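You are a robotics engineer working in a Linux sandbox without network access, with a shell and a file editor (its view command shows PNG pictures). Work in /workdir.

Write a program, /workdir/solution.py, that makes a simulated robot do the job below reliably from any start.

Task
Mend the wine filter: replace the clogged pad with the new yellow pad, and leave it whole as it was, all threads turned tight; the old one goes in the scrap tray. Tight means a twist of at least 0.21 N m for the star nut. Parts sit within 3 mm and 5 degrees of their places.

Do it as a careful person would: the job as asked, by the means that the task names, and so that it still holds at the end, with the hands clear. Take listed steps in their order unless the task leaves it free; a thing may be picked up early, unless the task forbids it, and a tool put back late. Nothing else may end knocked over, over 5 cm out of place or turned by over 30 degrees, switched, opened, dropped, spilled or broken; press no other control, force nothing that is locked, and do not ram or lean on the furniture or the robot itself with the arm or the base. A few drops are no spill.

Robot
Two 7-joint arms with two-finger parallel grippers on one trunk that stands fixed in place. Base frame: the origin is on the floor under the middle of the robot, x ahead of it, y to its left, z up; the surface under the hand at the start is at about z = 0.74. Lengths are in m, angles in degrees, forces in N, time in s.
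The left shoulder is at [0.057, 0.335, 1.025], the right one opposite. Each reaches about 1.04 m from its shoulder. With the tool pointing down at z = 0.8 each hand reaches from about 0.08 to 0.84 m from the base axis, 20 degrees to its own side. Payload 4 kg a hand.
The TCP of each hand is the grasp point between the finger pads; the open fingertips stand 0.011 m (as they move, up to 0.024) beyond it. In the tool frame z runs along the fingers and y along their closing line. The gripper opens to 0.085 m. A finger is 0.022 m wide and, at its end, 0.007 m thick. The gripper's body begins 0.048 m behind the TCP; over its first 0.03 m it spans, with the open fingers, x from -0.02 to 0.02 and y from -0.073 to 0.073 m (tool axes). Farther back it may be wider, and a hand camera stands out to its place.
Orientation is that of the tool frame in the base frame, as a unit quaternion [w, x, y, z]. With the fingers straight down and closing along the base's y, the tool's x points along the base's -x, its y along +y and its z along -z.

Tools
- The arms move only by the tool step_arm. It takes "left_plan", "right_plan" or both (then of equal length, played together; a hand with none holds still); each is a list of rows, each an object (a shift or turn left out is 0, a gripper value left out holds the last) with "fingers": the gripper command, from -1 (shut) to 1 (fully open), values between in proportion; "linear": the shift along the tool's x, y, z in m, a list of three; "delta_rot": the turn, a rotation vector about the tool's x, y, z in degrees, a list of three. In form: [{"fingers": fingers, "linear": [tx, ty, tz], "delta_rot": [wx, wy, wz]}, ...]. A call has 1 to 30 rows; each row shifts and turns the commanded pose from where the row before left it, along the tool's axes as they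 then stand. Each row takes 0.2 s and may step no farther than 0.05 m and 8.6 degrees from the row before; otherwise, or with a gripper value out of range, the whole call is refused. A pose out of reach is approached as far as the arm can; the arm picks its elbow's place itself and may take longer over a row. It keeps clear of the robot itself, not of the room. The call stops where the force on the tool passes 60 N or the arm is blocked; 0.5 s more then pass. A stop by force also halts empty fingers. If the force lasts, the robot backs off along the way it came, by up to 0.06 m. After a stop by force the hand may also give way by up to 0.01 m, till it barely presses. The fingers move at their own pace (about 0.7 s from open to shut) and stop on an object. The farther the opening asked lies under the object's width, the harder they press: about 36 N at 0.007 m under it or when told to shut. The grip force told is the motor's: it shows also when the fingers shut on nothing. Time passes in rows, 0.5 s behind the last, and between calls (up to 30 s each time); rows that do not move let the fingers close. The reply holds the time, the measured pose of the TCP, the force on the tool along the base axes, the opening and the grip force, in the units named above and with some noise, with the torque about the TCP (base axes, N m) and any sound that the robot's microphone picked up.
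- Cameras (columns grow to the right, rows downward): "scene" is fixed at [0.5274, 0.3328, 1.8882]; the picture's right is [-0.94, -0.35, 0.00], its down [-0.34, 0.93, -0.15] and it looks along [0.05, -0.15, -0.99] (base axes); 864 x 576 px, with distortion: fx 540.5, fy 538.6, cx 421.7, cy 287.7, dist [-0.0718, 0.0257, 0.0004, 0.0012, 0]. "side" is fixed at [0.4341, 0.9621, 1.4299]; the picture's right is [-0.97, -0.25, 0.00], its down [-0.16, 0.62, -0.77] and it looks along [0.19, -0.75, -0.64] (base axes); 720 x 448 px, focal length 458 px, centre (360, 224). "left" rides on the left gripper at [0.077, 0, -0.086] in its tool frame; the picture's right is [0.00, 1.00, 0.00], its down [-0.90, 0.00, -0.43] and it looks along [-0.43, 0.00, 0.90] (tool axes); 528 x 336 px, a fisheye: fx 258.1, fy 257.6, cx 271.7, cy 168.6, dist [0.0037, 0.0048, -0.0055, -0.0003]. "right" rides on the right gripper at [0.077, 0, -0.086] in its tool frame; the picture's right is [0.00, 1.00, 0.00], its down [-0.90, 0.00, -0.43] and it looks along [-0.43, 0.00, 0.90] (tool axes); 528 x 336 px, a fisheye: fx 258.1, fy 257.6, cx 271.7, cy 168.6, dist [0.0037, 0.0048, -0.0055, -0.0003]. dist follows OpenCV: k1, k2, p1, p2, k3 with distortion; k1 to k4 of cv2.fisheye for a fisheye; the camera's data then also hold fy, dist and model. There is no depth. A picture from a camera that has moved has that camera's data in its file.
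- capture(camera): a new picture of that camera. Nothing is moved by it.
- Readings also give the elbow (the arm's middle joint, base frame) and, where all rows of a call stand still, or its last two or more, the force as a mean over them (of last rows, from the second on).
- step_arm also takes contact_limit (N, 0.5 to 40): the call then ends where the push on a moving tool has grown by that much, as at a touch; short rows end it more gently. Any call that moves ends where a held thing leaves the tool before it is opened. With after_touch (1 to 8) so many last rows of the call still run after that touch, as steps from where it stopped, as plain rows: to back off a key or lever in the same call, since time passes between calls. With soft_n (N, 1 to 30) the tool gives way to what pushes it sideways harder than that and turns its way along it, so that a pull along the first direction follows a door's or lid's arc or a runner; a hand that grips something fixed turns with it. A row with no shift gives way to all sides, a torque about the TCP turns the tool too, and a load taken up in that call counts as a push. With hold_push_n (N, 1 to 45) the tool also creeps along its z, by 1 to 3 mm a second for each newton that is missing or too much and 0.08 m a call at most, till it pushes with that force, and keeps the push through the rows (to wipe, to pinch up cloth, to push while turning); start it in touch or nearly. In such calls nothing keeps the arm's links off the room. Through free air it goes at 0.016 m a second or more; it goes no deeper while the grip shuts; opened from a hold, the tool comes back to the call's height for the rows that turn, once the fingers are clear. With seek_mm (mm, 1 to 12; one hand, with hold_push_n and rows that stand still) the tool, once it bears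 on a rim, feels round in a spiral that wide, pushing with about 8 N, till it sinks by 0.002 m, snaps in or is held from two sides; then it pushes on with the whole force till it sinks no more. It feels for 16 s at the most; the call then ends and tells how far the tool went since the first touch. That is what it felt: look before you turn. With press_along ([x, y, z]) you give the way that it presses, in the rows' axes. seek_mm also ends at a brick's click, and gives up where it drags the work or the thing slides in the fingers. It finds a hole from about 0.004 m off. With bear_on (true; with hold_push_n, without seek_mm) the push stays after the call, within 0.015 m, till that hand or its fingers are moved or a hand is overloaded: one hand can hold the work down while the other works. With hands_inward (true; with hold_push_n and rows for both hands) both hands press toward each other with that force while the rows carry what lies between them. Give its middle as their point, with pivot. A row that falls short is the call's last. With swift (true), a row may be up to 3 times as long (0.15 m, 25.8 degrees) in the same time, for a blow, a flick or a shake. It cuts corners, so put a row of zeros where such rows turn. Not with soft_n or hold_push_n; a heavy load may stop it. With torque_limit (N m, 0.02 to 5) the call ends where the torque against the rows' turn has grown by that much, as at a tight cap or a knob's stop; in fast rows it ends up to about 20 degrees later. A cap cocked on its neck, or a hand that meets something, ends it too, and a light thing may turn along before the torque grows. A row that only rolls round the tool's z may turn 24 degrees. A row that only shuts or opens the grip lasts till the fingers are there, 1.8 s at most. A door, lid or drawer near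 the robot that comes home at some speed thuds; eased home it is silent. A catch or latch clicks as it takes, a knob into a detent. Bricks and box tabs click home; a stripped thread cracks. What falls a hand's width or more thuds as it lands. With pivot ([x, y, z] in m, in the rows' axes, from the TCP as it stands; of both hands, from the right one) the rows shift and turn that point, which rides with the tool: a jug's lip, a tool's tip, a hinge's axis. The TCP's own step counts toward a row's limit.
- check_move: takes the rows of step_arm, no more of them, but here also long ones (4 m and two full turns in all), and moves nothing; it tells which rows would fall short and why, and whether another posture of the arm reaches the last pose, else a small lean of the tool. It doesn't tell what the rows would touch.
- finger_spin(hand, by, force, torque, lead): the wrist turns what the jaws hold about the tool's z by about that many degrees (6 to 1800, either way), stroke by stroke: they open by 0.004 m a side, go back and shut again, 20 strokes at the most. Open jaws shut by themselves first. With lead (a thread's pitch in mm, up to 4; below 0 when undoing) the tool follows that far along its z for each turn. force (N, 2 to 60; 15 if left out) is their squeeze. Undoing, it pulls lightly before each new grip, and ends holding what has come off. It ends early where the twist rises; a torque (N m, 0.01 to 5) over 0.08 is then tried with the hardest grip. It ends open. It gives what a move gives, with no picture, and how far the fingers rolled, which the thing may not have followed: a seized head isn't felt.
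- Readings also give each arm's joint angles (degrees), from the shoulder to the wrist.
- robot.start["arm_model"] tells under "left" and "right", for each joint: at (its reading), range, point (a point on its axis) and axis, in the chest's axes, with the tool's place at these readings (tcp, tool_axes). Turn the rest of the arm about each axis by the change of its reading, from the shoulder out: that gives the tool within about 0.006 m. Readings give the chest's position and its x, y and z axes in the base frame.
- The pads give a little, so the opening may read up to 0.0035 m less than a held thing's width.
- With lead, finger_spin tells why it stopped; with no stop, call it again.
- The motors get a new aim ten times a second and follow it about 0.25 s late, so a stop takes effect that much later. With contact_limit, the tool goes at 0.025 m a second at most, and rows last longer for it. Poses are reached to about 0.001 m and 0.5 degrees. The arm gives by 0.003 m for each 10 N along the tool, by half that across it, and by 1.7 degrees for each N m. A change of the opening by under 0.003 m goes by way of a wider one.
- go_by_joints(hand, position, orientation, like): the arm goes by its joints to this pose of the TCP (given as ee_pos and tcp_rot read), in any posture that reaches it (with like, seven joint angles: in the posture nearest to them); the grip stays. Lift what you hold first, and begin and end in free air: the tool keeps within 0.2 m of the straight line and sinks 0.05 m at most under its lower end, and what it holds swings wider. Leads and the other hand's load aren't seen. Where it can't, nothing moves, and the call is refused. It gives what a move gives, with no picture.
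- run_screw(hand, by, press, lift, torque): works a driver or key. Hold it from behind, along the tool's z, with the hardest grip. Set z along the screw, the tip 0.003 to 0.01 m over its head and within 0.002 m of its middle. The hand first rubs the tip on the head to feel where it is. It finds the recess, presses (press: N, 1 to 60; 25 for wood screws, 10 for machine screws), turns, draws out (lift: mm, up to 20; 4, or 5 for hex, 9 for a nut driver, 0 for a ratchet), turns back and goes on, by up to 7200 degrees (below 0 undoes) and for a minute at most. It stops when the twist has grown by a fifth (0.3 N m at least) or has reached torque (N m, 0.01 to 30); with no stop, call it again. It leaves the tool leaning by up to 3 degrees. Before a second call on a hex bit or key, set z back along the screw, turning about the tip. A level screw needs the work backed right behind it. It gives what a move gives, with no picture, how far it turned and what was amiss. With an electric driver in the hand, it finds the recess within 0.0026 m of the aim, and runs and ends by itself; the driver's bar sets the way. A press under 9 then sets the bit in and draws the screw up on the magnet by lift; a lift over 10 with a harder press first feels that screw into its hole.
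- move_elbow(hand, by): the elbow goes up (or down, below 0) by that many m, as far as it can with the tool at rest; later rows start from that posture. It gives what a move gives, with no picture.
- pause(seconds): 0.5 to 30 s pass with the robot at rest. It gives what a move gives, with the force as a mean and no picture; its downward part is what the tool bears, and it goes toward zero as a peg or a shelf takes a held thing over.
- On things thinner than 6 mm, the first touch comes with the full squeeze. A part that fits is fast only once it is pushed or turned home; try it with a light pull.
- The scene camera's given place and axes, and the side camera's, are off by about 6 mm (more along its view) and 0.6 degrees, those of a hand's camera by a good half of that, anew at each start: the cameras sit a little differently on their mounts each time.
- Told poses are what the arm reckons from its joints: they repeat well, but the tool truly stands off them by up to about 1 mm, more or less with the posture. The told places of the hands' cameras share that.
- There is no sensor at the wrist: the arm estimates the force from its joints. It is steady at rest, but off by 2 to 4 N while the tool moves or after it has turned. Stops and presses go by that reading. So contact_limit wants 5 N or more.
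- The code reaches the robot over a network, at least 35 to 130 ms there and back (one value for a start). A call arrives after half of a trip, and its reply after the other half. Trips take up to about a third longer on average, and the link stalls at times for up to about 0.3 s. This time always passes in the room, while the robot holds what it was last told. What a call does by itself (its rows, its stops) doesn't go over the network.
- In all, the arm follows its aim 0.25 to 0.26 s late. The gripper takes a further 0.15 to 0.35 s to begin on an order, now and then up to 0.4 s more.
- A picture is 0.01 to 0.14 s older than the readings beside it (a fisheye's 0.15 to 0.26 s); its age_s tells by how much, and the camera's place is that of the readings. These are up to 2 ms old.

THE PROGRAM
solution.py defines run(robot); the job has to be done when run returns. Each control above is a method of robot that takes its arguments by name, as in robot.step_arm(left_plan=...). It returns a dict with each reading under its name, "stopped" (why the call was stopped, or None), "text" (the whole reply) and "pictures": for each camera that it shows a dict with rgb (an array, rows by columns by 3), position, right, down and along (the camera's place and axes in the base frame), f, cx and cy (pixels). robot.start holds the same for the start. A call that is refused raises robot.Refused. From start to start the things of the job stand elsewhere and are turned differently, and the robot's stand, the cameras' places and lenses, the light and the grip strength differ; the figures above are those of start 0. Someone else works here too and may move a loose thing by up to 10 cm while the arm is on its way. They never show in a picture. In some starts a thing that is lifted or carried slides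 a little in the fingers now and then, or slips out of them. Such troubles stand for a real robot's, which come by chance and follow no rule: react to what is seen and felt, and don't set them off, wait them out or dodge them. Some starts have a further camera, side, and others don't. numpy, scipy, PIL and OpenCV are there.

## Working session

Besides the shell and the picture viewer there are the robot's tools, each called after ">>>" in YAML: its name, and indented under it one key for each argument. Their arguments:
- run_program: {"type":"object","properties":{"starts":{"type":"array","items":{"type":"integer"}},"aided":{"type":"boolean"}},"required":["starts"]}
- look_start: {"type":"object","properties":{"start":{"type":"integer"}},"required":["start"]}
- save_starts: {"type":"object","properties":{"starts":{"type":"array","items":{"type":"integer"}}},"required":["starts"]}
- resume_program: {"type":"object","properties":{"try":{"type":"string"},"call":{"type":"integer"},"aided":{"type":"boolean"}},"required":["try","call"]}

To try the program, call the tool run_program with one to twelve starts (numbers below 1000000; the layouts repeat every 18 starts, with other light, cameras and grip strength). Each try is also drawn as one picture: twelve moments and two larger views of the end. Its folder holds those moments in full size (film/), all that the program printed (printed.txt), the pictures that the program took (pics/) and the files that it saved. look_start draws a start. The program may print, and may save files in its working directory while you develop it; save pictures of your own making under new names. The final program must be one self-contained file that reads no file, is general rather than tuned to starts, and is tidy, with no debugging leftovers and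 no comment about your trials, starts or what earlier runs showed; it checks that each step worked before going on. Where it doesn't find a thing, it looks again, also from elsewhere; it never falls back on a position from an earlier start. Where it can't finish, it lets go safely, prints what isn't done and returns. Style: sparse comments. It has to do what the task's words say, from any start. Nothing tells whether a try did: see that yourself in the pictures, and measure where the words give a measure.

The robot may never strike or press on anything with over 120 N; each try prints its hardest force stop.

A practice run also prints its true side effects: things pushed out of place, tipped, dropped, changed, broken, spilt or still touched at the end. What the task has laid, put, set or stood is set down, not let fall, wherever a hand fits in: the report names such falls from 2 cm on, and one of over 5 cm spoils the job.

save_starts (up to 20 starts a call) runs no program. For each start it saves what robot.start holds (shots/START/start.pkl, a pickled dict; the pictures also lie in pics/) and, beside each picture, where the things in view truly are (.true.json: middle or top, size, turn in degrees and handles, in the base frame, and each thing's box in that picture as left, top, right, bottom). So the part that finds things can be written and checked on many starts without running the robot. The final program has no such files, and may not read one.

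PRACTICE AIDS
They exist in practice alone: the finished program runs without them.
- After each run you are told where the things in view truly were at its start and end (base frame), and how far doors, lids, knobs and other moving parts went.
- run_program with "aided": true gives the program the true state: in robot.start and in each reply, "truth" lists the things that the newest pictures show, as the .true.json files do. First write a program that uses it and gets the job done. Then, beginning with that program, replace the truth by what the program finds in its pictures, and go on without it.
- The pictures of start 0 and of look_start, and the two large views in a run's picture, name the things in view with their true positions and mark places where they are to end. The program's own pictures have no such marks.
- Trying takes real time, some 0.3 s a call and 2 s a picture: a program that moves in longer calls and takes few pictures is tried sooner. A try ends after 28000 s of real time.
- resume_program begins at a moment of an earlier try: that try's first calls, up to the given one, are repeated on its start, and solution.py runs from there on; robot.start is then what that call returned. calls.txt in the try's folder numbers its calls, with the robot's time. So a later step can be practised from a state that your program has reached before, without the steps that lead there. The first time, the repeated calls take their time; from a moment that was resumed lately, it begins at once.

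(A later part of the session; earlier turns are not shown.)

```bash
cd /workdir && cat dev/vis.py
```

```text
"""Mend the wine filter: take it apart, scrap the clogged pad, rebuild it on the yellow pad.

The left hand does the work and finds every part with its own camera, by matching the part's
outline. Poses are 4x4 matrices in the base frame. A part's origin is the middle of its underside,
with x along its length and z up.
"""
import contextlib
import copy
import itertools

import cv2
import numpy as np
from scipy.spatial.transform import Rotation

TABLE = 0.74
TRAY_FLOOR, RAIL_TOP = 0.004, 0.022
STUD_X, STUD_TOP, PITCH = 0.07, 0.08, 0.00125
SHOULDER = np.array([0.057, 0.335, 1.025])
HAND_LENGTH, REACH, MAX_OPENING = 0.3095, 0.715, 0.085
WORK_AREA = np.array([[0.25, -0.45], [0.86, 0.8]])


# ---------------------------------------------------------------- poses

def shift(x=0.0, y=0.0, z=0.0):
    pose = np.eye(4)
    pose[:3, 3] = x, y, z
    return pose


def turn(x=0.0, y=0.0, z=0.0):
    pose = np.eye(4)
    pose[:3, :3] = Rotation.from_rotvec([x, y, z], degrees=True).as_matrix()
    return pose


def flat(x, y, z, yaw):
    return shift(x, y, z) @ turn(z=yaw)


def nudge(step):
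    return shift(*step[:3]) @ turn(*step[3:])


def between(a, b):
    """The shift (m) and turn (degrees) that lead from pose a to pose b, in a's axes."""
    rel = np.linalg.inv(a) @ b
    return np.r_[rel[:3, 3], Rotation.from_matrix(rel[:3, :3]).as_rotvec(degrees=True)]


def place(pose, points):
    return np.asarray(points, float) @ pose[:3, :3].T + pose[:3, 3]


def yaw_of(pose):
    return np.degrees(np.arctan2(pose[1, 0], pose[0, 0]))


def tilt_of(pose):
    return np.degrees(np.arccos(np.clip(pose[2, 2], -1, 1)))


def wrap(angle, period=360):
    return (angle + period / 2) % period - period / 2


def nearest_twin(pose, like, period=180):
    """The same symmetric thing, described with the yaw nearest to that of `like`."""
    return pose @ turn(z=period * round(wrap(yaw_of(like) - yaw_of(pose)) / period))


# ---------------------------------------------------------------- shapes

def above(value, limit, width):
    return np.clip((value - limit) / width + 0.5, 0, 1)


# How well a pixel matches a material, from its redness, blueness and brightness against the table's.
def is_blue(r, b, light):
    return above(b - r, 0.45, 0.16) * above(-r, 0.1, 0.1)


def is_yellow(r, b, light):
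    return above(-b, 0.12, 0.1) * above(-r, -0.12, 0.08) * above(light, -0.9, 0.3)


def is_red(r, b, light):
    return above(r, 0.36, 0.2) * above(r - 1.5 * b, 0.2, 0.2)


def is_wine(r, b, light):
    return above(r, 0.27, 0.16) * above(b, 0.17, 0.12)


def is_pale(r, b, light):
    return above(b - r, 0.13, 0.1) * above(r - b, -0.55, 0.12) * above(b, 0.04, 0.06) * above(light, -0.95, 0.3)


def is_black(r, b, light):
    return above(-light, 0.75, 0.3) * above(-r, -0.12, 0.1) * above(r - b, -0.58, 0.15) * above(b, 0.04, 0.1)


def is_knob(r, b, light):
    walls = above(-light, 1.15, 0.3) * above(-r, -0.12, 0.06) * above(r - b, -0.5, 0.15)
    return np.maximum(is_black(r, b, light - 0.35), walls)


def is_brown(r, b, light):
    return above(-light, 0.4, 0.2) * above(r, 0.03, 0.06) * above(-r, -0.4, 0.1) * above(-b, -0.12, 0.1)


def rectangle(a, b):
    return [(a, -b), (a, b), (-a, b), (-a, -b)]


def eared(reach, width, half=0.052):
    side = [(half, -half), (half, -width), (reach, -width), (reach, width), (half, width), (half, half)]
    return side + [(-x, -y) for x, y in side]


def ring(radius, z, angles):
    angles = np.radians(angles)
    return np.c_[radius * np.cos(angles), radius * np.sin(angles), np.full(len(angles), z)]


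class Shape:
    """An upright prism of one material. `boxes` (half length, half width, height) are the room it takes."""

    small, period = False, 180

    def __init__(self, name, outline, bottom, top, material, boxes, corner=0.003, spacing=0.004, share=0.6):
        self.name, self.bottom, self.top, self.material = name, bottom, top, material
        self.boxes, self.least_share = boxes, share
        self.outline = np.array(outline)
        self.radius = np.linalg.norm(self.outline, axis=1).max()
        points, tangents = [], []
        for a, b in zip(self.outline, np.roll(self.outline, -1, axis=0)):
            length = np.linalg.norm(b - a)
            along = (b - a) / length
            count = max(1, int((length - 2 * corner) / spacing))
            for i in range(count):
                points.append(a + along * (corner + (i + 0.5) * (length - 2 * corner) / count))
                tangents.append([*along, 0])
        self.points, self.tangents = np.array(points), np.array(tangents)

    def rim(self, z):
        return np.c_[self.points, np.full(len(self.points), z)]

    def silhouette(self, eye):
        """Points, tangents and weights of the outline seen from `eye` (own axes).

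        Where a wall shows, the outline is its lower edge, which shadows make less sure.
        """
        wall = np.cross(eye - self.rim(0), self.tangents)[:, 2] > 0
        return np.c_[self.points, np.where(wall, self.bottom, self.top)], self.tangents, np.where(wall, 0.5, 1.0)


class Part(Shape):
    """A part of the filter: its height in the stack, where the TCP holds it and its width there."""

    def __init__(self, *shape, seat, hold, width, **options):
        super().__init__(*shape, **options)
        self.seat, self.hold, self.width = seat, hold @ DOWN, width


class Nut(Part):
    """A six-lobed knob on a round hub. Its outline is known from every side."""

    small, period = True, 60
    KNOB_MIDDLE, HEIGHT = 0.02, 0.026
    UPRIGHT = np.eye(4)
    ON_SIDE = shift(-0.013, 0, 0.0145) @ turn(y=90) @ turn(z=30)
    UPSIDE_DOWN = shift(z=HEIGHT) @ turn(y=180)

    def __init__(self, name, stud):
        lobes = np.add.outer(np.arange(30, 360, 60), [-6, 6]).ravel()
        super().__init__(name, ring(0.0162, 0, lobes)[:, :2], 0, self.HEIGHT, is_knob, [(0.0165, 0.0165, self.HEIGHT)],
                         corner=0, seat=0.068, hold=shift(z=0.031), width=0.0285)
        self.stud = stud
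        self.bodies = [np.r_[ring(0.0164, 0.013, lobes), ring(0.0164, 0.0242, lobes), ring(0.0148, 0.026, lobes)],
                       np.vstack([ring(0.0089, z, np.arange(0, 360, 20)) for z in (0, 0.013)])]

    def silhouette(self, eye):
        frame = Rotation.align_vectors([eye - [0, 0, 0.015]], [[0, 0, 1]])[0].as_matrix()

        def seen(points):
            local = (points - eye) @ frame
            return (1000 * local[:, :2] / -local[:, 2:]).astype(np.float32)

        hulls = [body[cv2.convexHull(seen(body), returnPoints=False).ravel()] for body in self.bodies]
        points, tangents = [], []
        for hull, other in zip(hulls, map(seen, hulls[::-1])):
            for a, b in zip(hull, np.roll(hull, -1, axis=0)):
                length = np.linalg.norm(b - a)
                count = max(1, round(length / 0.0022))
                samples = a + (b - a) * (np.arange(count)[:, None] + 0.5) / count
                for point, pixel in zip(samples, seen(samples)):
                    if cv2.pointPolygonTest(other, tuple(map(float, pixel)), True) < -2:
                        points.append(point)
                        tangents.append((b - a) / length)
        return np.array(points), np.array(tangents), np.ones(len(points))


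DOWN = turn(y=180)
PAD, SLAB = eared(0.112, 0.014), eared(0.092, 0.021)
PAD_BOXES = [(0.052, 0.052, 0.004), (0.112, 0.014, 0.004)]
SLAB_BOXES = [(0.052, 0.052, 0.012), (0.092, 0.021, 0.012)]
BASE = Shape("filter base", rectangle(0.095, 0.07), 0, 0.022, is_blue,
             [(0.095, 0.07, 0.022), (0.07, 0.097, 0.017), (0.052, 0.052, 0.036), (0.075, 0.005, STUD_TOP)], corner=0.005)
TRAY = Shape("scrap tray", rectangle(0.135, 0.075), 0, 0.021, is_black, [(0.135, 0.075, 0.022)],
             corner=0.018, spacing=0.007)
BOARD = Shape("pad board", rectangle(0.13, 0.145), 0, 0.01, is_brown, [(0.13, 0.145, 0.01), (0.045, 0.135, RAIL_TOP)],
              corner=0.006, spacing=0.008, share=0.5)
CLOGGED = Part("clogged pad", PAD, 0, 0.004, is_wine, PAD_BOXES, seat=0.036, hold=shift(0.097, 0, 0.021), width=0.028)
YELLOW = Part("yellow pad", PAD, 0, 0.004, is_yellow, PAD_BOXES, seat=0.036, hold=shift(0.097, 0, 0.021), width=0.028)
PLATE = Part("red plate", SLAB, 0, 0.012, is_red, SLAB_BOXES, seat=0.04, hold=shift(0.078, 0, 0.024), width=0.042,
             share=0.5)
WHITE = Part("white pad", PAD, 0, 0.004, is_pale, PAD_BOXES, seat=0.052, hold=shift(0.106, 0, 0.021), width=0.028)
HEAD = Part("filter head", SLAB, 0.012, 0.012, is_pale, SLAB_BOXES + [(0.015, 0.015, 0.073)], seat=0.056,
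            hold=flat(0, 0, 0.046, 90), width=0.03, share=0.75)
NUTS = [Nut("first star nut", STUD_X), Nut("second star nut", -STUD_X)]


# ---------------------------------------------------------------- vision

def camera_pose(picture):
    pose = shift(*picture["position"])
    axes = np.column_stack([picture["right"], picture["down"], picture["along"]])
    pose[:3, :3] = Rotation.from_matrix(axes).as_matrix()
    return pose


def fingertip(opening):
    """How far the fingertips stand beyond the TCP."""
    return 0.024 - 0.013 * (opening / MAX_OPENING) ** 3


def tints(rgb):
    logs = np.log(np.asarray(rgb, np.float32) + 4)
    return logs[..., 0] - logs[..., 1], logs[..., 2] - logs[..., 1], logs[..., 1]


def sample(image, pixels):
    pixels = np.asarray(pixels, np.float32)
    grid = pixels.reshape(len(pixels), -1, 2)
    values = cv2.remap(image, grid[..., 0], grid[..., 1], cv2.INTER_LINEAR)
    return values.reshape(pixels.shape[:-1] + image.shape[2:])


class View:
    """One picture of the hand camera."""

    def __init__(self, picture, on_tool, mount, opening, table_tint=None):
        self.lens = picture["f"], picture["fy"], picture["cx"], picture["cy"], picture["dist"]
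        self.told = camera_pose(picture)
        self.tool = self.told @ np.linalg.inv(on_tool)
        self.remount(mount)
        self.rgb = np.asarray(picture["rgb"], np.float32)
        self.clear = self.unhidden(opening)
        smooth = cv2.GaussianBlur(self.rgb, (0, 0), 0.9)
        red, blue, light = tints(smooth)
        exposed = (self.clear > 0) & (smooth.max(axis=2) < 250)
        if table_tint is None:
            wood = exposed & (light > np.percentile(light[exposed], 50))
            table_tint = np.median(red[wood]), np.median(blue[wood])
        self.table_tint = table_tint
        red, blue = red - table_tint[0], blue - table_tint[1]
        # A red channel that has run into its limit hides how red the pixel is.
        red = np.where(smooth[..., 0] > 250, np.maximum(red, -0.5 * blue.clip(0, 0.2)), red)
        wood = (self.clear > 0) & (np.abs(red) < 0.05) & (np.abs(blue) < 0.07)
        self.colour = red, blue, light - np.percentile(light[wood] if wood.sum() > 500 else light, 55)
        self.matches = {}

    def remount(self, mount):
        self.pose = self.told @ nudge(mount)

    def project(self, points):
        fx, fy, cx, cy, k = self.lens
        x, y, z = np.moveaxis((points - self.pose[:3, 3]) @ self.pose[:3, :3], -1, 0)
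        radius = np.hypot(x, y) + 1e-12
        angle = np.minimum(np.arctan2(radius, z), 1.45)
        a2 = angle * angle
        scale = angle * (1 + a2 * (k[0] + a2 * (k[1] + a2 * (k[2] + a2 * k[3])))) / radius
        return np.stack([fx * x * scale + cx, fy * y * scale + cy], axis=-1)

    def unhidden(self, opening):
        """1 where the picture shows the room, 0 on the gripper and outside the lens circle."""
        fx, _, cx, cy, _ = self.lens
        mask = np.zeros(self.rgb.shape[:2], np.uint8)
        cv2.circle(mask, (int(cx), int(cy)), int(1.0 * fx), 1, -1)
        mask[:2], mask[-2:], mask[:, :2], mask[:, -2:] = 0, 0, 0, 0
        inner, tip = opening / 2, fingertip(opening)
        for side in (1, -1):
            pad = [(x, y, z) for x in (-0.012, 0.012) for y in (inner - 0.0005, inner + 0.009)
                   for z in (tip + 0.0005, tip - 0.04)]
            knuckle = [(x, y, tip - 0.036) for x in (-0.015, 0.015) for y in (inner, inner + 0.034)]
            root = [(x, y, -0.07) for x in (-0.02, 0.02) for y in (0.012, 0.075)]
            back = [(0.012, inner + 0.011, tip - 0.004)] + pad[1::2] + [(0.014, inner + 0.016, tip - 0.04)]
            palm = [(x, y, z) for x in (-0.02, 0.02) for y in (0, 0.04) for z in (-0.046, -0.08)]
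            for body in (pad, knuckle + root, back, palm):
                pixels = self.project(place(self.tool, np.array(body) * [1, side, 1]))
                cv2.fillConvexPoly(mask, cv2.convexHull(pixels.round().astype(np.int32)), 0)
        return mask.astype(np.float32)

    def match(self, material):
        if material not in self.matches:
            self.matches[material] = material(*self.colour).astype(np.float32)
        return self.matches[material] * self.clear

    def without(self, things):
        """The same view, leaving out what these (shape, pose) pairs cover."""
        cover = np.zeros(self.clear.shape, np.uint8)
        for shape, pose in things:
            for z in (0, shape.top / 2, shape.top):
                cv2.fillPoly(cover, [self.project(place(pose, shape.rim(z))).round().astype(np.int32)], 1)
        view = copy.copy(self)
        view.clear = self.clear * (1 - cv2.dilate(cover, np.ones((5, 5), np.uint8)))
        return view


def search(shape, view, level, span, count=3):
    """The likeliest poses of a shape that lies flat on the x-y plane of the pose `level`."""
    cell = 0.001 if shape.small else 0.002
    margin = int((shape.radius + 0.012) / cell)
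    size = int(span / cell) + margin
    axis = np.arange(-size, size + 1) * cell
    x, y = np.meshgrid(axis, axis)
    pixels = view.project(place(level, np.stack([x, y, np.full_like(x, shape.top)], axis=-1)))
    evidence = 2 * sample(view.match(shape.material), pixels) - sample(view.clear, pixels)
    band = np.ones((9, 9), np.uint8)
    best = np.full((len(axis) - 2 * margin,) * 2, -1.0)
    best_yaw = np.zeros_like(best)
    for yaw in np.arange(0, shape.period, 30 if shape.small else 4):
        body = np.zeros((2 * margin + 1,) * 2, np.uint8)
        corners = (shape.outline @ turn(z=yaw)[:2, :2].T / cell + margin) * 16
        cv2.fillPoly(body, [corners.round().astype(np.int32)], 1, shift=4)
        inside, outside = body - cv2.erode(body, band), cv2.dilate(body, band) - body
        template = (inside / inside.sum() - outside / outside.sum()).astype(np.float32)
        score = cv2.matchTemplate(evidence, template, cv2.TM_CCORR) / 2
        best_yaw[score > best] = yaw
        best = np.maximum(best, score)
    poses = []
    while len(poses) < count and best.max() > 0.15:
        row, column = np.unravel_index(best.argmax(), best.shape)
        poses.append(level @ flat(axis[column + margin], axis[row + margin], 0, best_yaw[row, column]))
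        cv2.circle(best, (int(column), int(row)), int(0.4 * shape.radius / cell), -1.0, -1)
    return poses


class Edges:
    """Where a view shows the outline of a shape, within `reach` pixels of where `pose` puts it."""

    def __init__(self, shape, view, pose, reach):
        self.view = view
        points, tangents, weight = shape.silhouette(place(np.linalg.inv(pose), view.pose[:3, 3]))
        pixels = view.project(place(pose, points))
        along = view.project(place(pose, points + 0.0005 * tangents)) - pixels
        along /= np.linalg.norm(along, axis=1, keepdims=True)
        normal = np.c_[-along[:, 1], along[:, 0]]
        steps = np.arange(-reach - 3, reach + 3.01, 0.5)
        grid = (pixels[:, None, None] + steps[None, :, None, None] * normal[:, None, None]
                + np.arange(-2, 3)[None, None, :, None] * (0.5 if shape.small else 1) * along[:, None, None])
        profile = sample(view.rgb, grid).mean(axis=2)
        match = sample(view.match(shape.material), grid).mean(axis=2)
        seen = sample(view.clear, grid).min(axis=2)[:, np.abs(steps) <= 3].min(axis=1) > 0.99
        slope = np.linalg.norm(profile[:, 7:-5] - profile[:, 5:-7], axis=2)
        contrast = slope / (np.linalg.norm(profile[:, 6:-6], axis=2) + 60)
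        inner, outer = match[:, :-12], match[:, 12:]
        steps = steps[6:-6]
        peak = np.zeros_like(slope, bool)
        peak[:, 1:-1] = (slope[:, 1:-1] >= slope[:, :-2]) & (slope[:, 1:-1] > slope[:, 2:])
        merit = peak * contrast / (contrast + 0.04) * inner * (1 - 0.6 * outer)
        index = (merit * (1 - 0.5 * np.abs(steps) / reach)).argmax(axis=1).clip(1, len(steps) - 2)
        rows = np.arange(len(points))
        a, b, c = slope[rows, index - 1], slope[rows, index], slope[rows, index + 1]
        offset = steps[index] + 0.25 * (a - c) / np.minimum(a - 2 * b + c, -1e-6)
        found = seen & (merit[rows, index] > 0.14)
        self.seen, self.found = seen, found
        self.points, self.normal = points[found], normal[found]
        self.pixels = (pixels + offset[:, None] * normal)[found]
        self.weight = weight[found]

    def misses(self, pose):
        return np.sum((self.view.project(place(pose, self.points)) - self.pixels) * self.normal, axis=1)


def descend(misses, weight, start, centre, spread, scale):
    """A few steps of robust least squares, with a Gaussian prior on the parameters."""
    values = start.copy()
    jacobian = None
    for _ in range(4):
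        now = misses(values)
        if jacobian is None:
            jacobian = np.column_stack([(misses(values + 1e-3 * step) - now) / 1e-3 for step in np.diag(spread)])
        w = weight / (1 + (now / scale) ** 2) ** 2 / 0.5 ** 2
        lhs = jacobian.T @ (jacobian * w[:, None]) + np.eye(len(values))
        values = values - spread * np.linalg.solve(lhs, jacobian.T @ (w * now) + (values - centre) / spread)
    return values


LYING = np.array([0.02, 0.02, 1e-6, 1e-4, 1e-4, 10])
LEVEL = np.array([0.02, 0.02, 0.01, 0.3, 0.3, 10])
LOOSE = np.array([0.02, 0.02, 0.01, 10, 10, 10])


class Fit:
    """A shape's pose, refined on its edges. `share` is the part of the visible outline that agrees.

    `spread` tells how far the guess may be off, along and about the base axes.
    """

    def __init__(self, shape, view, guess, spread=LYING, reaches=(8, 5, 3, 2)):
        origin = shift(*guess[:3, 3])
        attitude = np.linalg.inv(origin) @ guess

        def pose(v):
            return origin @ nudge(v[:6]) @ attitude

        spread = np.r_[spread, 0.1]
        values = np.zeros(7)
        self.pose, self.count, self.share, self.good = guess, 0, 0.0, False
        for reach in reaches[1:] if shape.small else reaches:
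            edges = Edges(shape, view, pose(values), reach)
            if len(edges.points) < 6:
                return
            values = descend(lambda v: edges.misses(pose(v)) + v[6], edges.weight,
                             values, np.zeros(7), spread, 0.5 * reach)
        self.pose, self.edges = pose(values), edges
        agree = np.abs(edges.misses(self.pose) + values[6]) < 1.0
        self.count = int(agree.sum())
        self.share = self.count / edges.seen.sum()
        self.visible = edges.seen.mean()
        weakest = np.linalg.eigvalsh(edges.normal[agree].T @ edges.normal[agree])[0]
        self.good = self.share >= shape.least_share and weakest >= (1.5 if shape.small else 5)


def calibrate(views, bases):
    """The hand camera's error of mounting, from views of the closed filter taken all round it."""
    origin = flat(*bases[0][:2, 3], TABLE, yaw_of(bases[0]))
    spread = np.r_[[0.005] * 3, [0.4] * 3, 0.01, 0.01, 3, 0.001, 0.001, 1, 0.15, 0.15, 0.001]
    values = np.zeros(len(spread))

    def poses(v):
        base = origin @ flat(v[6], v[7], 0, v[8])
        return (BASE, base @ shift(z=v[14]), v[12]), (HEAD, base @ flat(v[9], v[10], HEAD.seat, v[11]), v[13])

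    def misses(v):
        for view in views:
            view.remount(v[:6])
        return np.concatenate([e.misses(pose) + bias for shape, pose, bias in poses(v) for e in edges[shape]])

    edges = {BASE: [Edges(BASE, view, base, 3) for view, base in zip(views, bases)], HEAD: []}
    for scale in (10, 3, 1.5, 1, 0.7):
        weight = np.concatenate([np.where(e.weight < 1, 0.1, 1) for e in edges[BASE] + edges[HEAD]])
        values = descend(misses, weight, values, np.zeros(len(spread)), spread, scale)
        scatter = np.median(np.abs(misses(values)))
        if scale < 10:
            edges = {shape: [Edges(shape, view, pose, 3) for view in views] for shape, pose, _ in poses(values)}
    return values[:6], origin @ flat(values[6], values[7], 0, values[8]), scatter
```

```bash
cd /workdir && sed -n 318,570p dev/task.py; cat dev/harness.py; cat dev/build.py
```

```text
                fits += self.postures(shape, view, guess)
        fits = [f for f in fits if f.good and f.share > share and f.visible > 0.3 and self.plausible(shape, f.pose)]
        if not fits:
            return None
        pose = max(fits, key=lambda f: f.share ** 2 * f.visible + 0.02 * (tilt_of(f.pose) < 5)).pose
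        return self.rested(shape, view, pose) if isinstance(shape, Part) and not shape.small else pose

    def plausible(self, shape, pose):
        """On the table, and not another thing that looks alike."""
        alike = NUTS + [HEAD] if shape.small else [HEAD, WHITE] if shape in (HEAD, WHITE) else []
        others = [other for thing, other in self.things([shape]) if thing in alike and (shape.small or thing not in self.stack)]
        return (np.all((WORK_AREA[0] < pose[:2, 3]) & (pose[:2, 3] < WORK_AREA[1]))
                and all(gap(pose, other) > 0.022 for other in others))

    def rested(self, shape, view, pose):
        """The pose put on the surface that bears the part, where it lies flat."""
        if tilt_of(pose) < 4:
            heights = TABLE + np.array([0, TRAY_FLOOR, BOARD.top, RAIL_TOP])
            height = heights[np.abs(heights - pose[2, 3]).argmin()]
            fit = Fit(shape, view, levelled(pose, height))
            if abs(height - pose[2, 3]) < 0.006 and fit.good:
                return fit.pose
        return pose

    def survey(self, shape):
        """Look round the table for a thing. A poor match counts only if no view shows a good one."""
        last = self.where.pop(shape, shift(0.58, 0.15))
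        nearby = [(np.clip(last[0, 3], 0.4, 0.68), last[1, 3], np.clip(heading_of(self.hand.aim), 60, 240))]
        views = []

        def sightings():
            for x, y, heading in nearby + sorted(STATIONS, key=lambda s: gap(shift(*s[:2]), last)):
                self.travel(tool_at(x, y, 0.99, heading))
                views.append(self.look())
                yield self.spot(shape, views[-1], share=0.75)
            yield from (self.spot(shape, view) for view in views)

        for pose in sightings():
            if pose is not None:
                self.where[shape] = pose
                return
        raise Trouble(f"the {shape.name} cannot be found")

    def locate(self, shape, stand):
        """Look at a thing from the tool pose `stand(its pose)`, until it is seen where it is expected."""
        if shape is self.lost:
            self.survey(shape)
        for _ in range(6):
            if shape not in self.where:
                self.survey(shape)
            expected = self.where[shape]
            self.travel(stand(expected))
            pose = self.spot(shape, self.look(), expected)
            if pose is None:
                self.survey(shape)
                continue
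            self.where[shape] = nearest_twin(pose, expected) if not shape.small else pose
            if gap(pose, expected) < 0.015:
                self.lost = None if shape is self.lost else self.lost
                return self.where[shape]
        raise Trouble(f"the {shape.name} cannot be made out")

    def over_filter(self, base):
        return self.facing(levelled(base, TABLE), DOWN, heading=heading_of(self.hand.aim)) @ shift(z=0.21) @ DOWN

    # -------- moving

    def way_to(self, target):
        """Waypoints that lead over the top of what is on the table."""
        hand = self.hand
        points = hand_points(hand.opening)
        if self.held:
            points = np.r_[points, place(shift(z=self.doubt) @ self.in_hand, np.r_[self.held.rim(0)[::3], [[0, 0, 0]]])]
        margin = min(0.012, *(self.clearance(place(pose, points)) for pose in (hand.aim, target))) - 0.002

        def clear(waypoints):
            poses = itertools.accumulate(map(nudge, hand.route(waypoints, pace=0.015)), np.matmul)
            return all(self.clearance(place(hand.aim @ pose, points)) >= margin for pose in poses)

        near = gap(hand.aim, target) < 0.05 and np.abs(between(hand.aim, target)[3:]).max() < 35
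        for floor in ([0] if near else []) + list(TABLE + np.arange(0.09, 0.18, 0.012)):
            lifts = [floor - place(pose, points)[:, 2].min() for pose in (hand.aim, target)]
            waypoints = [raised(pose, lift) for pose, lift in zip((hand.aim, target), lifts) if lift > 0.002] + [target]
            if clear(waypoints):
                break
        return waypoints

    def travel(self, target, **options):
        while stretch(target) > REACH:
            inward = SHOULDER[:2] - target[:2, 3]
            target = shift(*(0.004 * inward / np.linalg.norm(inward))) @ target
        for _ in range(2):
            arrived = self.hand.move(*self.way_to(target), **options)
            self.check_grip()
            if arrived:
                break

    def take(self, part, pose, tool, width=None):
        """Close the fingers on a part at this tool pose and lift it clear. False if that has failed."""
        hand = self.hand
        width = width or part.width
        opening = width + PLAY
        above = tool @ shift(z=-0.045 if part is HEAD else -0.03)
        self.travel(above, opening=opening)
        if hand.settle(above) and hand.lower(tool) < 0.006:
            if hand.stopped:
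                hand.move(raised(hand.aim, 0.0015))
            hand.grip(0)
            if abs(hand.opening - width) < 0.007:
                self.held, self.in_hand, self.girth = part, np.linalg.inv(hand.pose) @ pose, hand.opening
                self.stack.discard(part)
                lift = 0.025
                if gap(pose, self.where.get(BASE, pose)) < part.radius + STUD_X:
                    lift = max(lift, TABLE + STUD_TOP + 0.012 - place(pose, part.rim(0))[:, 2].min())
                hand.move(raised(hand.aim, lift), pace=0.008)
                self.look()
                return True
            hand.grip(opening)
        hand.move(above)
        return False

    def pick(self, part, side=None):
        def grasped(pose):
            if side is not None:
                return nearest_twin(pose, side)
            return self.facing(pose, part.hold, part.period, part=part)

        def stand(pose):
            if part.small:
                spot = shift(*place(pose, [0, 0, 0.013])) @ turn(z=yaw_of(pose)) @ shift(z=-0.013)
                return raised(self.facing(spot, part.hold, 60, part=part) @ part.hold, 0.06)
            return raised(grasped(pose) @ part.hold, 0.085) @ shift(x=0.025)

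        for _ in range(5):
            if part in self.stack:
                self.travel(stand(self.on_filter(part, self.where[BASE])))
                pose = self.spot(part, self.look(), self.on_filter(part, self.where[BASE]))
                if pose is None:
                    self.locate(BASE, self.over_filter)
                    continue
            else:
                pose = self.locate(part, stand)
            if part.small and tilt_of(pose) > 45:
                self.turn_over(part, pose)
                continue
            pose = grasped(pose)
            if self.take(part, pose, pose @ part.hold):
                return
            side = None
        raise Trouble(f"the {part.name} cannot be picked up")

    def release(self):
        part = self.held
        self.where[part] = self.hand.pose @ self.in_hand
        self.hand.grip(self.hand.opening + 0.013)
        self.held = None
        self.hand.slide(-0.045)

    def set_down(self, goal):
        """Lay the held part at a pose."""
        part = self.held
        self.travel(raised(goal, 0.03 + self.doubt) @ np.linalg.inv(self.in_hand))
        self.look()
        tool = goal @ np.linalg.inv(self.in_hand)
        self.hand.move(raised(tool, 0.014 + self.doubt))
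        left = self.hand.lower(raised(tool, -0.003))
        self.check_grip()
        if left > 0.012 or self.doubt:
            self.lost = part
        self.release()
        self.where[part] = shift(*(self.where[part] - goal)[:2, 3]) @ goal

    def turn_over(self, nut, pose):
        """Give a toppled nut a quarter turn: take it with the hand leaning one way, leave it leaning the other."""
        def grasp(pose, heading, lean):
            knob = place(pose, [0, 0, Nut.KNOB_MIDDLE])
            depth = min(0.013, knob[2] - self.support(pose, NUTS) - 0.0015) * np.sqrt(0.5)
            corner = shift(np.sign(lean) * (0.011 - depth), 0, depth - fingertip(0.03))
            return tool_at(*knob, heading) @ turn(y=lean) @ corner

        def roomy(tool):
            wrist = place(tool, [0, 0, -HAND_LENGTH])
            return (stretch(tool) < REACH - 0.02 and wrist[0] > 0.24 and 20 < heading_of(tool) < 280
                    and min(self.clearance(place(tool @ shift(z=z), hand_points(0.046)), [nut]) for z in (0, -0.04)) > 0.004)

        def turns(pose):
            """Grasps of the nut, each with the pose that the quarter turn leaves it in."""
            if tilt_of(pose) > 135:
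                options = [(yaw_of(pose) + k, lean) for k in range(0, 360, 60) for lean in (45, -45)]
            else:
                yaw = np.degrees(np.arctan2(pose[1, 2], pose[0, 2]))
                options = [(yaw, -45), (yaw + 180, 45)]
            for heading, lean in options:
                tool = grasp(pose, heading, lean)
                knob = tool_at(*place(pose, [0, 0, Nut.KNOB_MIDDLE]), heading)
                turned = knob @ turn(y=-2 * lean) @ np.linalg.inv(knob) @ pose
                height = TABLE + (0.0145 if tilt_of(pose) > 135 else 0)
                yield tool, raised(turned, height - turned[2, 3])

        def landing(tool, pose, turned):
            spots = [shift(*turned[:2, 3])] * int(self.support(turned, NUTS) == TABLE)
            for spot in spots + list(itertools.islice(self.free_spots(nut, shift(*pose[:2, 3])), 0, 600, 12)):
                for yaw in (0, 45, -45, 90, -90, 135, -135, 180):
                    goal = spot @ turn(z=yaw) @ shift(*-turned[:2, 3]) @ turned
                    if roomy(goal @ np.linalg.inv(pose) @ tool):
                        return goal

        for tool, turned in turns(pose):
            goal = landing(tool, pose, turned) if roomy(tool) else None
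            if goal is not None:
                if self.take(nut, pose, tool, 0.032):
                    self.set_down(goal)
                return
        # No room for the leaning hand: carry the nut, as it lies, to where there is.
        tool, width = min(self.grasps_from_above(pose), key=lambda g: self.awkwardness(g[0], 110, nut, g[1]) - g[1])
        on_table = raised(pose, TABLE - self.support(pose, NUTS))
        for spot in itertools.islice(self.free_spots(nut, shift(*pose[:2, 3])), 0, None, 8):
            for yaw in range(0, 360, 30):
                goal = shift(*spot[:2, 3]) @ turn(z=yaw) @ shift(*-pose[:2, 3]) @ on_table
                if roomy(goal @ np.linalg.inv(pose) @ tool) and any(
                        roomy(leaning) and roomy(turned @ np.linalg.inv(goal) @ leaning) for leaning, turned in turns(goal)):
                    if self.take(nut, pose, tool, width):
                        self.set_down(goal)
                    return
        raise Trouble(f"there is no room to stand the {nut.name} up")

    def grasps_from_above(self, pose):
        """The tool poses at which a toppled nut can be taken, each with its width there."""
        if tilt_of(pose) > 135:
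            ways = [(0.013, yaw_of(pose) + k, 0.0285) for k in range(0, 360, 60)]
        else:
            yaw = np.degrees(np.arctan2(pose[1, 2], pose[0, 2]))
            ways = [(along, yaw + angle + back, width) for back in (0, 180)
                    for along, angle, width in ((Nut.KNOB_MIDDLE, 0, 0.033), (0.013, 90, 0.026), (0, 0, 0.0175))]
        height = self.support(pose, NUTS) + 0.027
        return [(tool_at(*place(pose, [0, 0, along])[:2], height, heading), width) for along, heading, width in ways]

    def put_aside(self, part, goal, side=None):
        """Take a part, if it is not yet held, and lay it at the pose that `goal()` gives."""
        if self.held is not part:
            self.pick(part, None if part is self.lost else side)
        self.set_down(goal())

    def park(self, part):
        def goal():
            here = self.hand.aim @ self.in_hand
            wish = flat(here[0, 3] - 0.03, here[1, 3], TABLE, yaw_of(here) if part.small else 90)
            for spot in self.free_spots(part, wish):
                spot = self.facing(spot, part.hold, part.period, part=part)
                tool = spot @ part.hold
                if stretch(tool) < REACH - 0.02 and self.clearance(place(tool, hand_points(0.06)), [part]) > 0.012:
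                    return spot
            raise Trouble(f"there is no room for the {part.name}")


# ================= DEV
import pickle, time, sys, os, base64, traceback
np.set_printoptions(precision=2, suppress=True, linewidth=200)
ALL = {s.name: s for s in [BASE, TRAY, BOARD, CLOGGED, YELLOW, PLATE, WHITE, HEAD, *NUTS]}
_T0 = time.time(); _LOG = open('log.txt', 'w'); _N = [CALL0, 0]; _TRUTH = [[]]
def L(*a):
    print(*a, file=_LOG); _LOG.flush()
def ps(T): return '(%.1f %.1f %.1f|%.2f t%.1f)' % (*(T[:3, 3] * 1e3), yaw_of(T), tilt_of(T))
def pt(T): return ps(T @ DOWN)
class Spy:
    def __init__(s, r): s.r = r; s.start = r.start; s.Refused = r.Refused
    def __getattr__(s, name):
        def call(**k):
            r = getattr(s.r, name)(**k); _N[0] += 1
            if r.get('truth'): _TRUTH[0] = r['truth']
            if name == 'capture':
                _N[1] += 1; p = dict(r['pictures']['left']); rgb = p.pop('rgb')
                p['png'] = cv2.imencode('.png', np.asarray(rgb))[1].tobytes()
                pickle.dump({'p': p, 'truth': r.get('truth'), 'opening': JOB.hand.opening, 'state': state(JOB)}, open('c%03d.pkl' % _N[0], 'wb'))
                L('  #%d capture' % _N[0]); return r
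            f = sys._getframe(1); who = []
            while f and f.f_code.co_name not in ('run', '<lambda>') and len(who) < 4: who.append(f.f_code.co_name); f = f.f_back
            w, x, y, z = r['left_tcp_rot']; T = shift(*r['left_ee_pos']); T[:3, :3] = Rotation.from_quat([x, y, z, w]).as_matrix()
            ex = [l for l in r['text'].split('\n') if not l.startswith(('left_', 'right_', 'time', 'chest', 'left joints allow', 'right joints allow'))]
            L('  #%d %s t%.0f/%d %s j7 %.0f F%s T%.2f w%.1f/%.0f %s %s' % (_N[0], '<'.join(w for w in who if w != 'play'), r['time'], time.time() - _T0, pt(T), r['left_joint angles'][6], np.round(r['left_force'], 1), r['left_wrist_torque'][2], r['left_grip_width'] * 1e3, r['left_finger_force'], (r['stopped'] or '')[:110], ex or ''))
            return r
        return call
def state(j):
    return dict(mount=j.mount, on_tool=j.on_tool, tint=j.first_view.table_tint, where={k.name: v for k, v in j.where.items()}, stack=[k.name for k in j.stack], held=j.held and j.held.name, lost=j.lost and j.lost.name, in_hand=j.in_hand, girth=j.girth, doubt=j.doubt, flats={k.name: v for k, v in j.flats.items()})
def truth_of(shape):
    n = {'red plate': 'red filter plate', 'filter base': 'filter base'}.get(shape.name, 'star nut' if shape.small else shape.name)
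    return [(t['centre'], t['yaw'], t['tilt']) for t in _TRUTH[0] if t['name'] == n]
_spot, _refit, _seated = Job.spot, Job.refit, Job.seated
def spot(self, shape, view, near=None, **k):
    p = _spot(self, shape, view, near, **k)
    f = self.fit(shape, view, p, LYING, reaches=(2, 2)) if p is not None else None
    L('    spot', shape.name, p is not None and ps(p) + ' n%d sh%.2f' % (f.count, f.share), 'exp', near is not None and ps(near), truth_of(shape) or ''); return p
def refit(self, view):
    b = self.in_hand; r = _refit(self, view); f = Fit(self.held, view, view.tool @ self.in_hand, reaches=(2, 2))
    L('    refit', self.held.name, between(np.linalg.inv(self.held.hold), self.in_hand) * [1e3, 1e3, 1e3, 1, 1, 1], 'n%d sh%.2f' % (f.count, f.share), 'KEPT' if b is self.in_hand else '', ps(view.tool @ self.in_hand), truth_of(self.held) or ''); return r
def seated(self, part):
    r = _seated(self, part); L('    seated', part.name, r, truth_of(part)); return r
Job.spot, Job.refit, Job.seated = spot, refit, seated
_leave=Job.leave_nut
def leave(self, nut, base, **k):
    _leave(self, nut, base, **k)
    if _TRUTH[0]: self.robot.capture(camera='left'); L('   >> left', nut.name, '%.0f' % self.flats[nut], truth_of(nut), truth_of(HEAD))
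Job.leave_nut=leave
def run(robot):
    global JOB
    robot = Spy(robot); first = 0
    if RESUME:
        first, st = pickle.loads(base64.b64decode(RESUME))
        job = Job.__new__(Job); job.robot = robot; JOB = job
        job.hand = Hand(robot, 'left', robot.pause(seconds=0.5))
        job.mount, job.on_tool, job.in_hand = st['mount'], st['on_tool'], st['in_hand']
        job.first_view = type('V', (), {'table_tint': st['tint']})
        job.where = {ALL[k]: v for k, v in st['where'].items()}; job.stack = {ALL[k] for k in st['stack']}; job.held = ALL.get(st["held"]); job.lost = ALL.get(st.get("lost")); job.girth = st.get("girth", job.hand.opening); job.doubt = st.get("doubt", 0); job.flats = {n: st.get("flats", {}).get(n.name, 0) for n in NUTS}
    else:
        job = JOB = Job(robot)
    steps = job.steps()
    for i, (name, step) in enumerate(steps):
        if i < first: continue
        if i > LAST: break
        pickle.dump((i, _N[0], state(job)), open('stage%02d.pkl' % i, 'wb')); L('STAGE', i, name, 'at call', _N[0])
        try: job.carry_out(step)
        except Exception as e:
            L(traceback.format_exc()); print('FAILED', i, name, repr(e)); job.withdraw(); return
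        if i == 0: L('mount', job.mount * [1e3, 1e3, 1e3, 1, 1, 1], ps(job.where[BASE]))
    pickle.dump((i, _N[0], state(job)), open('stage%02d.pkl' % (i if i > LAST else i + 1), 'wb'))
    if i == len(steps) - 1 <= LAST: job.withdraw()
    print('END', time.time() - _T0)
import sys,pickle,base64
# build.py final | dev [last] [stagefile | capturefile stage]
s=open('dev/vis.py').read()+open('dev/task.py').read()
if sys.argv[1]=='dev':
    last=int(sys.argv[2]) if len(sys.argv)>2 else 99; res=None; c=0
    if len(sys.argv)>3:
        d=pickle.load(open(sys.argv[3],'rb'))
        i,c,st=(int(sys.argv[4]),int(sys.argv[3][-7:-4]),d['state']) if isinstance(d,dict) else d
        res=base64.b64encode(pickle.dumps((i,st))); print('resume at call',c,'stage',i)
    s+='\nLAST=%d\nRESUME=%r\nCALL0=%d\n'%(last,res,c)+open('dev/harness.py').read()
    import os
    if os.environ.get('X'): s+=open(os.environ['X']).read()
open('solution.py','w').write(s); compile(s,'s','exec')
```

```bash
cd /workdir && sed -n 125,140p runs/020_start17/log.txt | cut -c1-900; echo ....; sed -n 188,198p runs/020_start11/log.txt | cut -c1-900; cat dev/tv.py
```

```text
  #111 capture
    refit second star nut [-0.38  0.84  1.5  -0.21  0.26  0.24] n23 sh1.00  (512.0 71.6 835.6|-102.78 t0.4) [([0.396, 0.24, 0.753], -43.0, 0), ([0.511, 0.07, 0.847], 137.0, 0)]
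  #112 move<travel<set_down t296/556 (502.7 38.4 864.4|-171.17 t0.4) j7 -88 F[-0.2 -0.2 -0.5] T0.04 w28.4/40  ['left hand out of reach, approached as far as the arm can: row 9 (row 9: joint 1 at its end (1 is at the shoulder); short by 0.005 m and 6.0 degrees)']
  #113 move<travel<set_down t297/558 (504.1 36.7 864.6|-175.30 t0.4) j7 -86 F[-0.1 -0.7  1.2] T0.01 w28.4/40  ['left hand out of reach, approached as far as the arm can: row 1 (row 1: joint 1 at its end (1 is at the shoulder); short by 0.003 m and 4.0 degrees)']
  #114 rest<look<set_down<put_aside t298/559 (503.8 36.8 864.3|-175.30 t0.4) j7 -86 F[ 0.  -1.4  0.7] T0.03 w28.4/40  
  #115 capture
    refit second star nut [-0.26  0.8   1.23 -0.11  0.27  0.31] n23 sh1.00  (504.4 36.8 834.3|-174.91 t0.6) [([0.396, 0.24, 0.753], -43.0, 0), ([0.504, 0.036, 0.846], 65.0, 1)]
  #116 move<set_down<put_aside t299/564 (503.8 36.8 862.0|-177.82 t0.5) j7 -84 F[-0.7 -0.8  1.1] T0.09 w28.4/40  ['left hand out of reach, approached as far as the arm can: row 1 (row 1: joint 1 at its end (1 is at the shoulder); short by 0.006 m and 6.0 degrees)']
  #117 move<lower<set_down t300/565 (504.6 34.9 858.7|178.06 t1.1) j7 -78 F[-1.4  1.5 -0.2] T-0.17 w28.4/40  ['left hand out of reach, approached as far as the arm can: row 2 (row 2: joint 1 at its end (1 is at the shoulder); short by 0.006 m and 5.0 degrees)']
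  #118 move<lower<set_down t301/566 (504.2 34.3 853.7|172.78 t1.0) j7 -74 F[ 1.   0.  -0.3] T0.12 w28.4/40  ['left hand out of reach, approached as far as the arm can: row 2 (row 2: joint 1 at its end (1 is at the shoulder); short by 0.005 m and 4.0 degrees)']
  #119 move<lower<set_down t302/568 (503.6 32.4 850.1|168.18 t1.2) j7 -69 F[ 1.7 -0.5 -1.1] T-0.05 w28.4/40  ['left hand out of reach, approached as far as the arm can: row 2 (row 2: joint 1 at its end (1 is at the shoulder); short by 0.006 m and 5.0 degrees)']
  #120 grip<release<set_down t304/570 (503.6 32.3 850.1|168.18 t1.2) j7 -69 F[ 1.8 -0.4 -0.9] T-0.02 w41.2/0  
  #121 slide<release<set_down t305/571 (502.4 33.6 895.2|168.18 t1.3) j7 -67 F[ 0.   0.8 -0.3] T-0.10 w41.2/0  
STAGE 3 take off the head at call 121
  #122 move<travel<pick t306/572 (551.3 132.8 927.0|166.79 t0.3) j7 -53 F[ 0.2 -0.2 -0.2] T0.04 w41.2/0  
  #123 rest<look<pick<put_aside t307/573 (551.1 132.5 926.9|166.67 t0.0) j7 -53 F[ 0.   0.7 -0.6] T0.05 w41.2/0  
....
  #162 rest<look<pick<put_aside t359/721 (697.6 211.1 888.7|64.93 t0.3) j7 77 F[ 1.6  2.5 -1.5] T-0.12 w40.8/0  
  #163 capture
    spot red plate (675.3 163.5 780.0|64.80 t0.0) n98 sh0.99 exp (675.2 163.8 780.0|64.75 t0.0) [([0.675, 0.164, 0.786], -115.0, 0)]
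  #164 move<travel<take t360/725 (708.5 233.8 833.5|64.84 t0.2) j7 78 F[ 1.7  0.8 -1.4] T-0.15 w55.6/0  
  #165 move<settle<take t361/726 (708.5 233.7 833.8|64.84 t0.2) j7 78 F[ 1.8  0.3 -1.6] T-0.14 w55.6/0  
  #166 move<lower<take t363/728 (708.4 233.9 803.7|64.84 t0.3) j7 77 F[ 0.2 -0.2  0. ] T0.18 w55.6/0  
  #167 grip<take<pick t365/731 (708.3 233.8 803.7|64.84 t0.3) j7 77 F[ 0.  -0.2 -0.6] T0.17 w42.0/41  
  #168 move<take<pick t367/734 (708.6 233.4 855.8|64.84 t0.3) j7 78 F[-0.2  2.3 -2.7] T-0.22 w42.0/41  
  #169 rest<look<take<pick t368/735 (708.6 233.6 855.6|64.84 t0.3) j7 78 F[-0.4  1.8 -2.5] T-0.18 w42.0/40  
  #170 capture
    refit red plate [ 0.35 -0.13  1.43 -0.1  -0.24 -0.27] n56 sh1.00  (675.0 163.4 832.1|64.58 t0.4) [([0.675, 0.163, 0.838], -115.0, 0)]
import sys,pickle,json,time; sys.path.insert(0,'dev')
from vis import *
np.set_printoptions(precision=2,suppress=True,linewidth=200)
def tool_of(d):
    q=d['left_tcp_rot'];T=shift(*d['left_ee_pos']);T[:3,:3]=Rotation.from_quat([*q[1:],q[0]]).as_matrix();return T
def start(s):
    d=pickle.load(open(f'shots/{s}/start.pkl','rb')); p=d['pictures']['left']
    on=np.linalg.inv(tool_of(d))@camera_pose(p)
    return View(p,on,np.zeros(6),0.085),on
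def ld(f,on,mount,tint):
    d=pickle.load(open(f,'rb')); v=View(d['pictures']['left'],on,mount,d['before']['left_grip_width'],tint); v.d=d; return v
def draw(v,fits,k=1.2,tag=''):
    im=v.rgb[:,:,::-1].astype(np.uint8).copy()
    cs,_=cv2.findContours(v.clear.astype(np.uint8),cv2.RETR_LIST,cv2.CHAIN_APPROX_NONE); cv2.drawContours(im,cs,-1,(255,128,0),1)
    im=cv2.resize(im,None,fx=k,fy=k,interpolation=cv2.INTER_CUBIC)
    for sh,f in fits:
        pts,_,_=sh.silhouette(place(np.linalg.inv(f.pose),v.pose[:3,3])); px=v.project(place(f.pose,pts))
        e=Edges(sh,v,f.pose,2); ok=np.zeros(len(px),bool)
        if len(e.points): ok[np.where(e.found)[0][np.abs(e.misses(f.pose))<1]]=1
        for p,o,s in zip(px,ok,e.seen):
            cv2.circle(im,tuple((((p+.5)*k-.5)*16).astype(int)),20,(0,200,0) if o else (255,0,255) if s else (128,128,128),-1,cv2.LINE_AA,4)
    cv2.putText(im,tag,(5,16),0,0.5,(255,0,0),2)
    return im
def grid(ims,cols,out='pics/m.png'):
    ims=list(ims)
    while len(ims)%cols: ims.append(ims[0]*0)
    cv2.imwrite(out,np.vstack([np.hstack(ims[i:i+cols]) for i in range(0,len(ims),cols)]))
def ps(T): return '(%.1f %.1f %.1f | yaw %.2f rx %.2f ry %.2f)'%(*(T[:3,3]*1e3),yaw_of(T),np.degrees(np.arcsin(T[2,1])),-np.degrees(np.arcsin(T[2,0])))
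def fs(f): return ps(f.pose)+' n%d sh%.2f'%(f.count,f.share)
ALL = {s.name: s for s in [BASE, TRAY, BOARD, CLOGGED, YELLOW, PLATE, WHITE, HEAD, *NUTS]}
def cap(run,n,mount=None):
    d=pickle.load(open(f'runs/{run}/c{n:03d}.pkl','rb')); p=d['p']; st=d['state']
    p['rgb']=cv2.imdecode(np.frombuffer(p['png'],np.uint8),1)
    v=View(p,st['on_tool'],st['mount'] if mount is None else mount,d['opening'],st['tint']); v.st=st; v.truth=d['truth']; v.n=n; return v
def caps(run):
    import glob
    return sorted(int(f[-7:-4]) for f in glob.glob(f'runs/{run}/c[0-9][0-9][0-9].pkl'))
```

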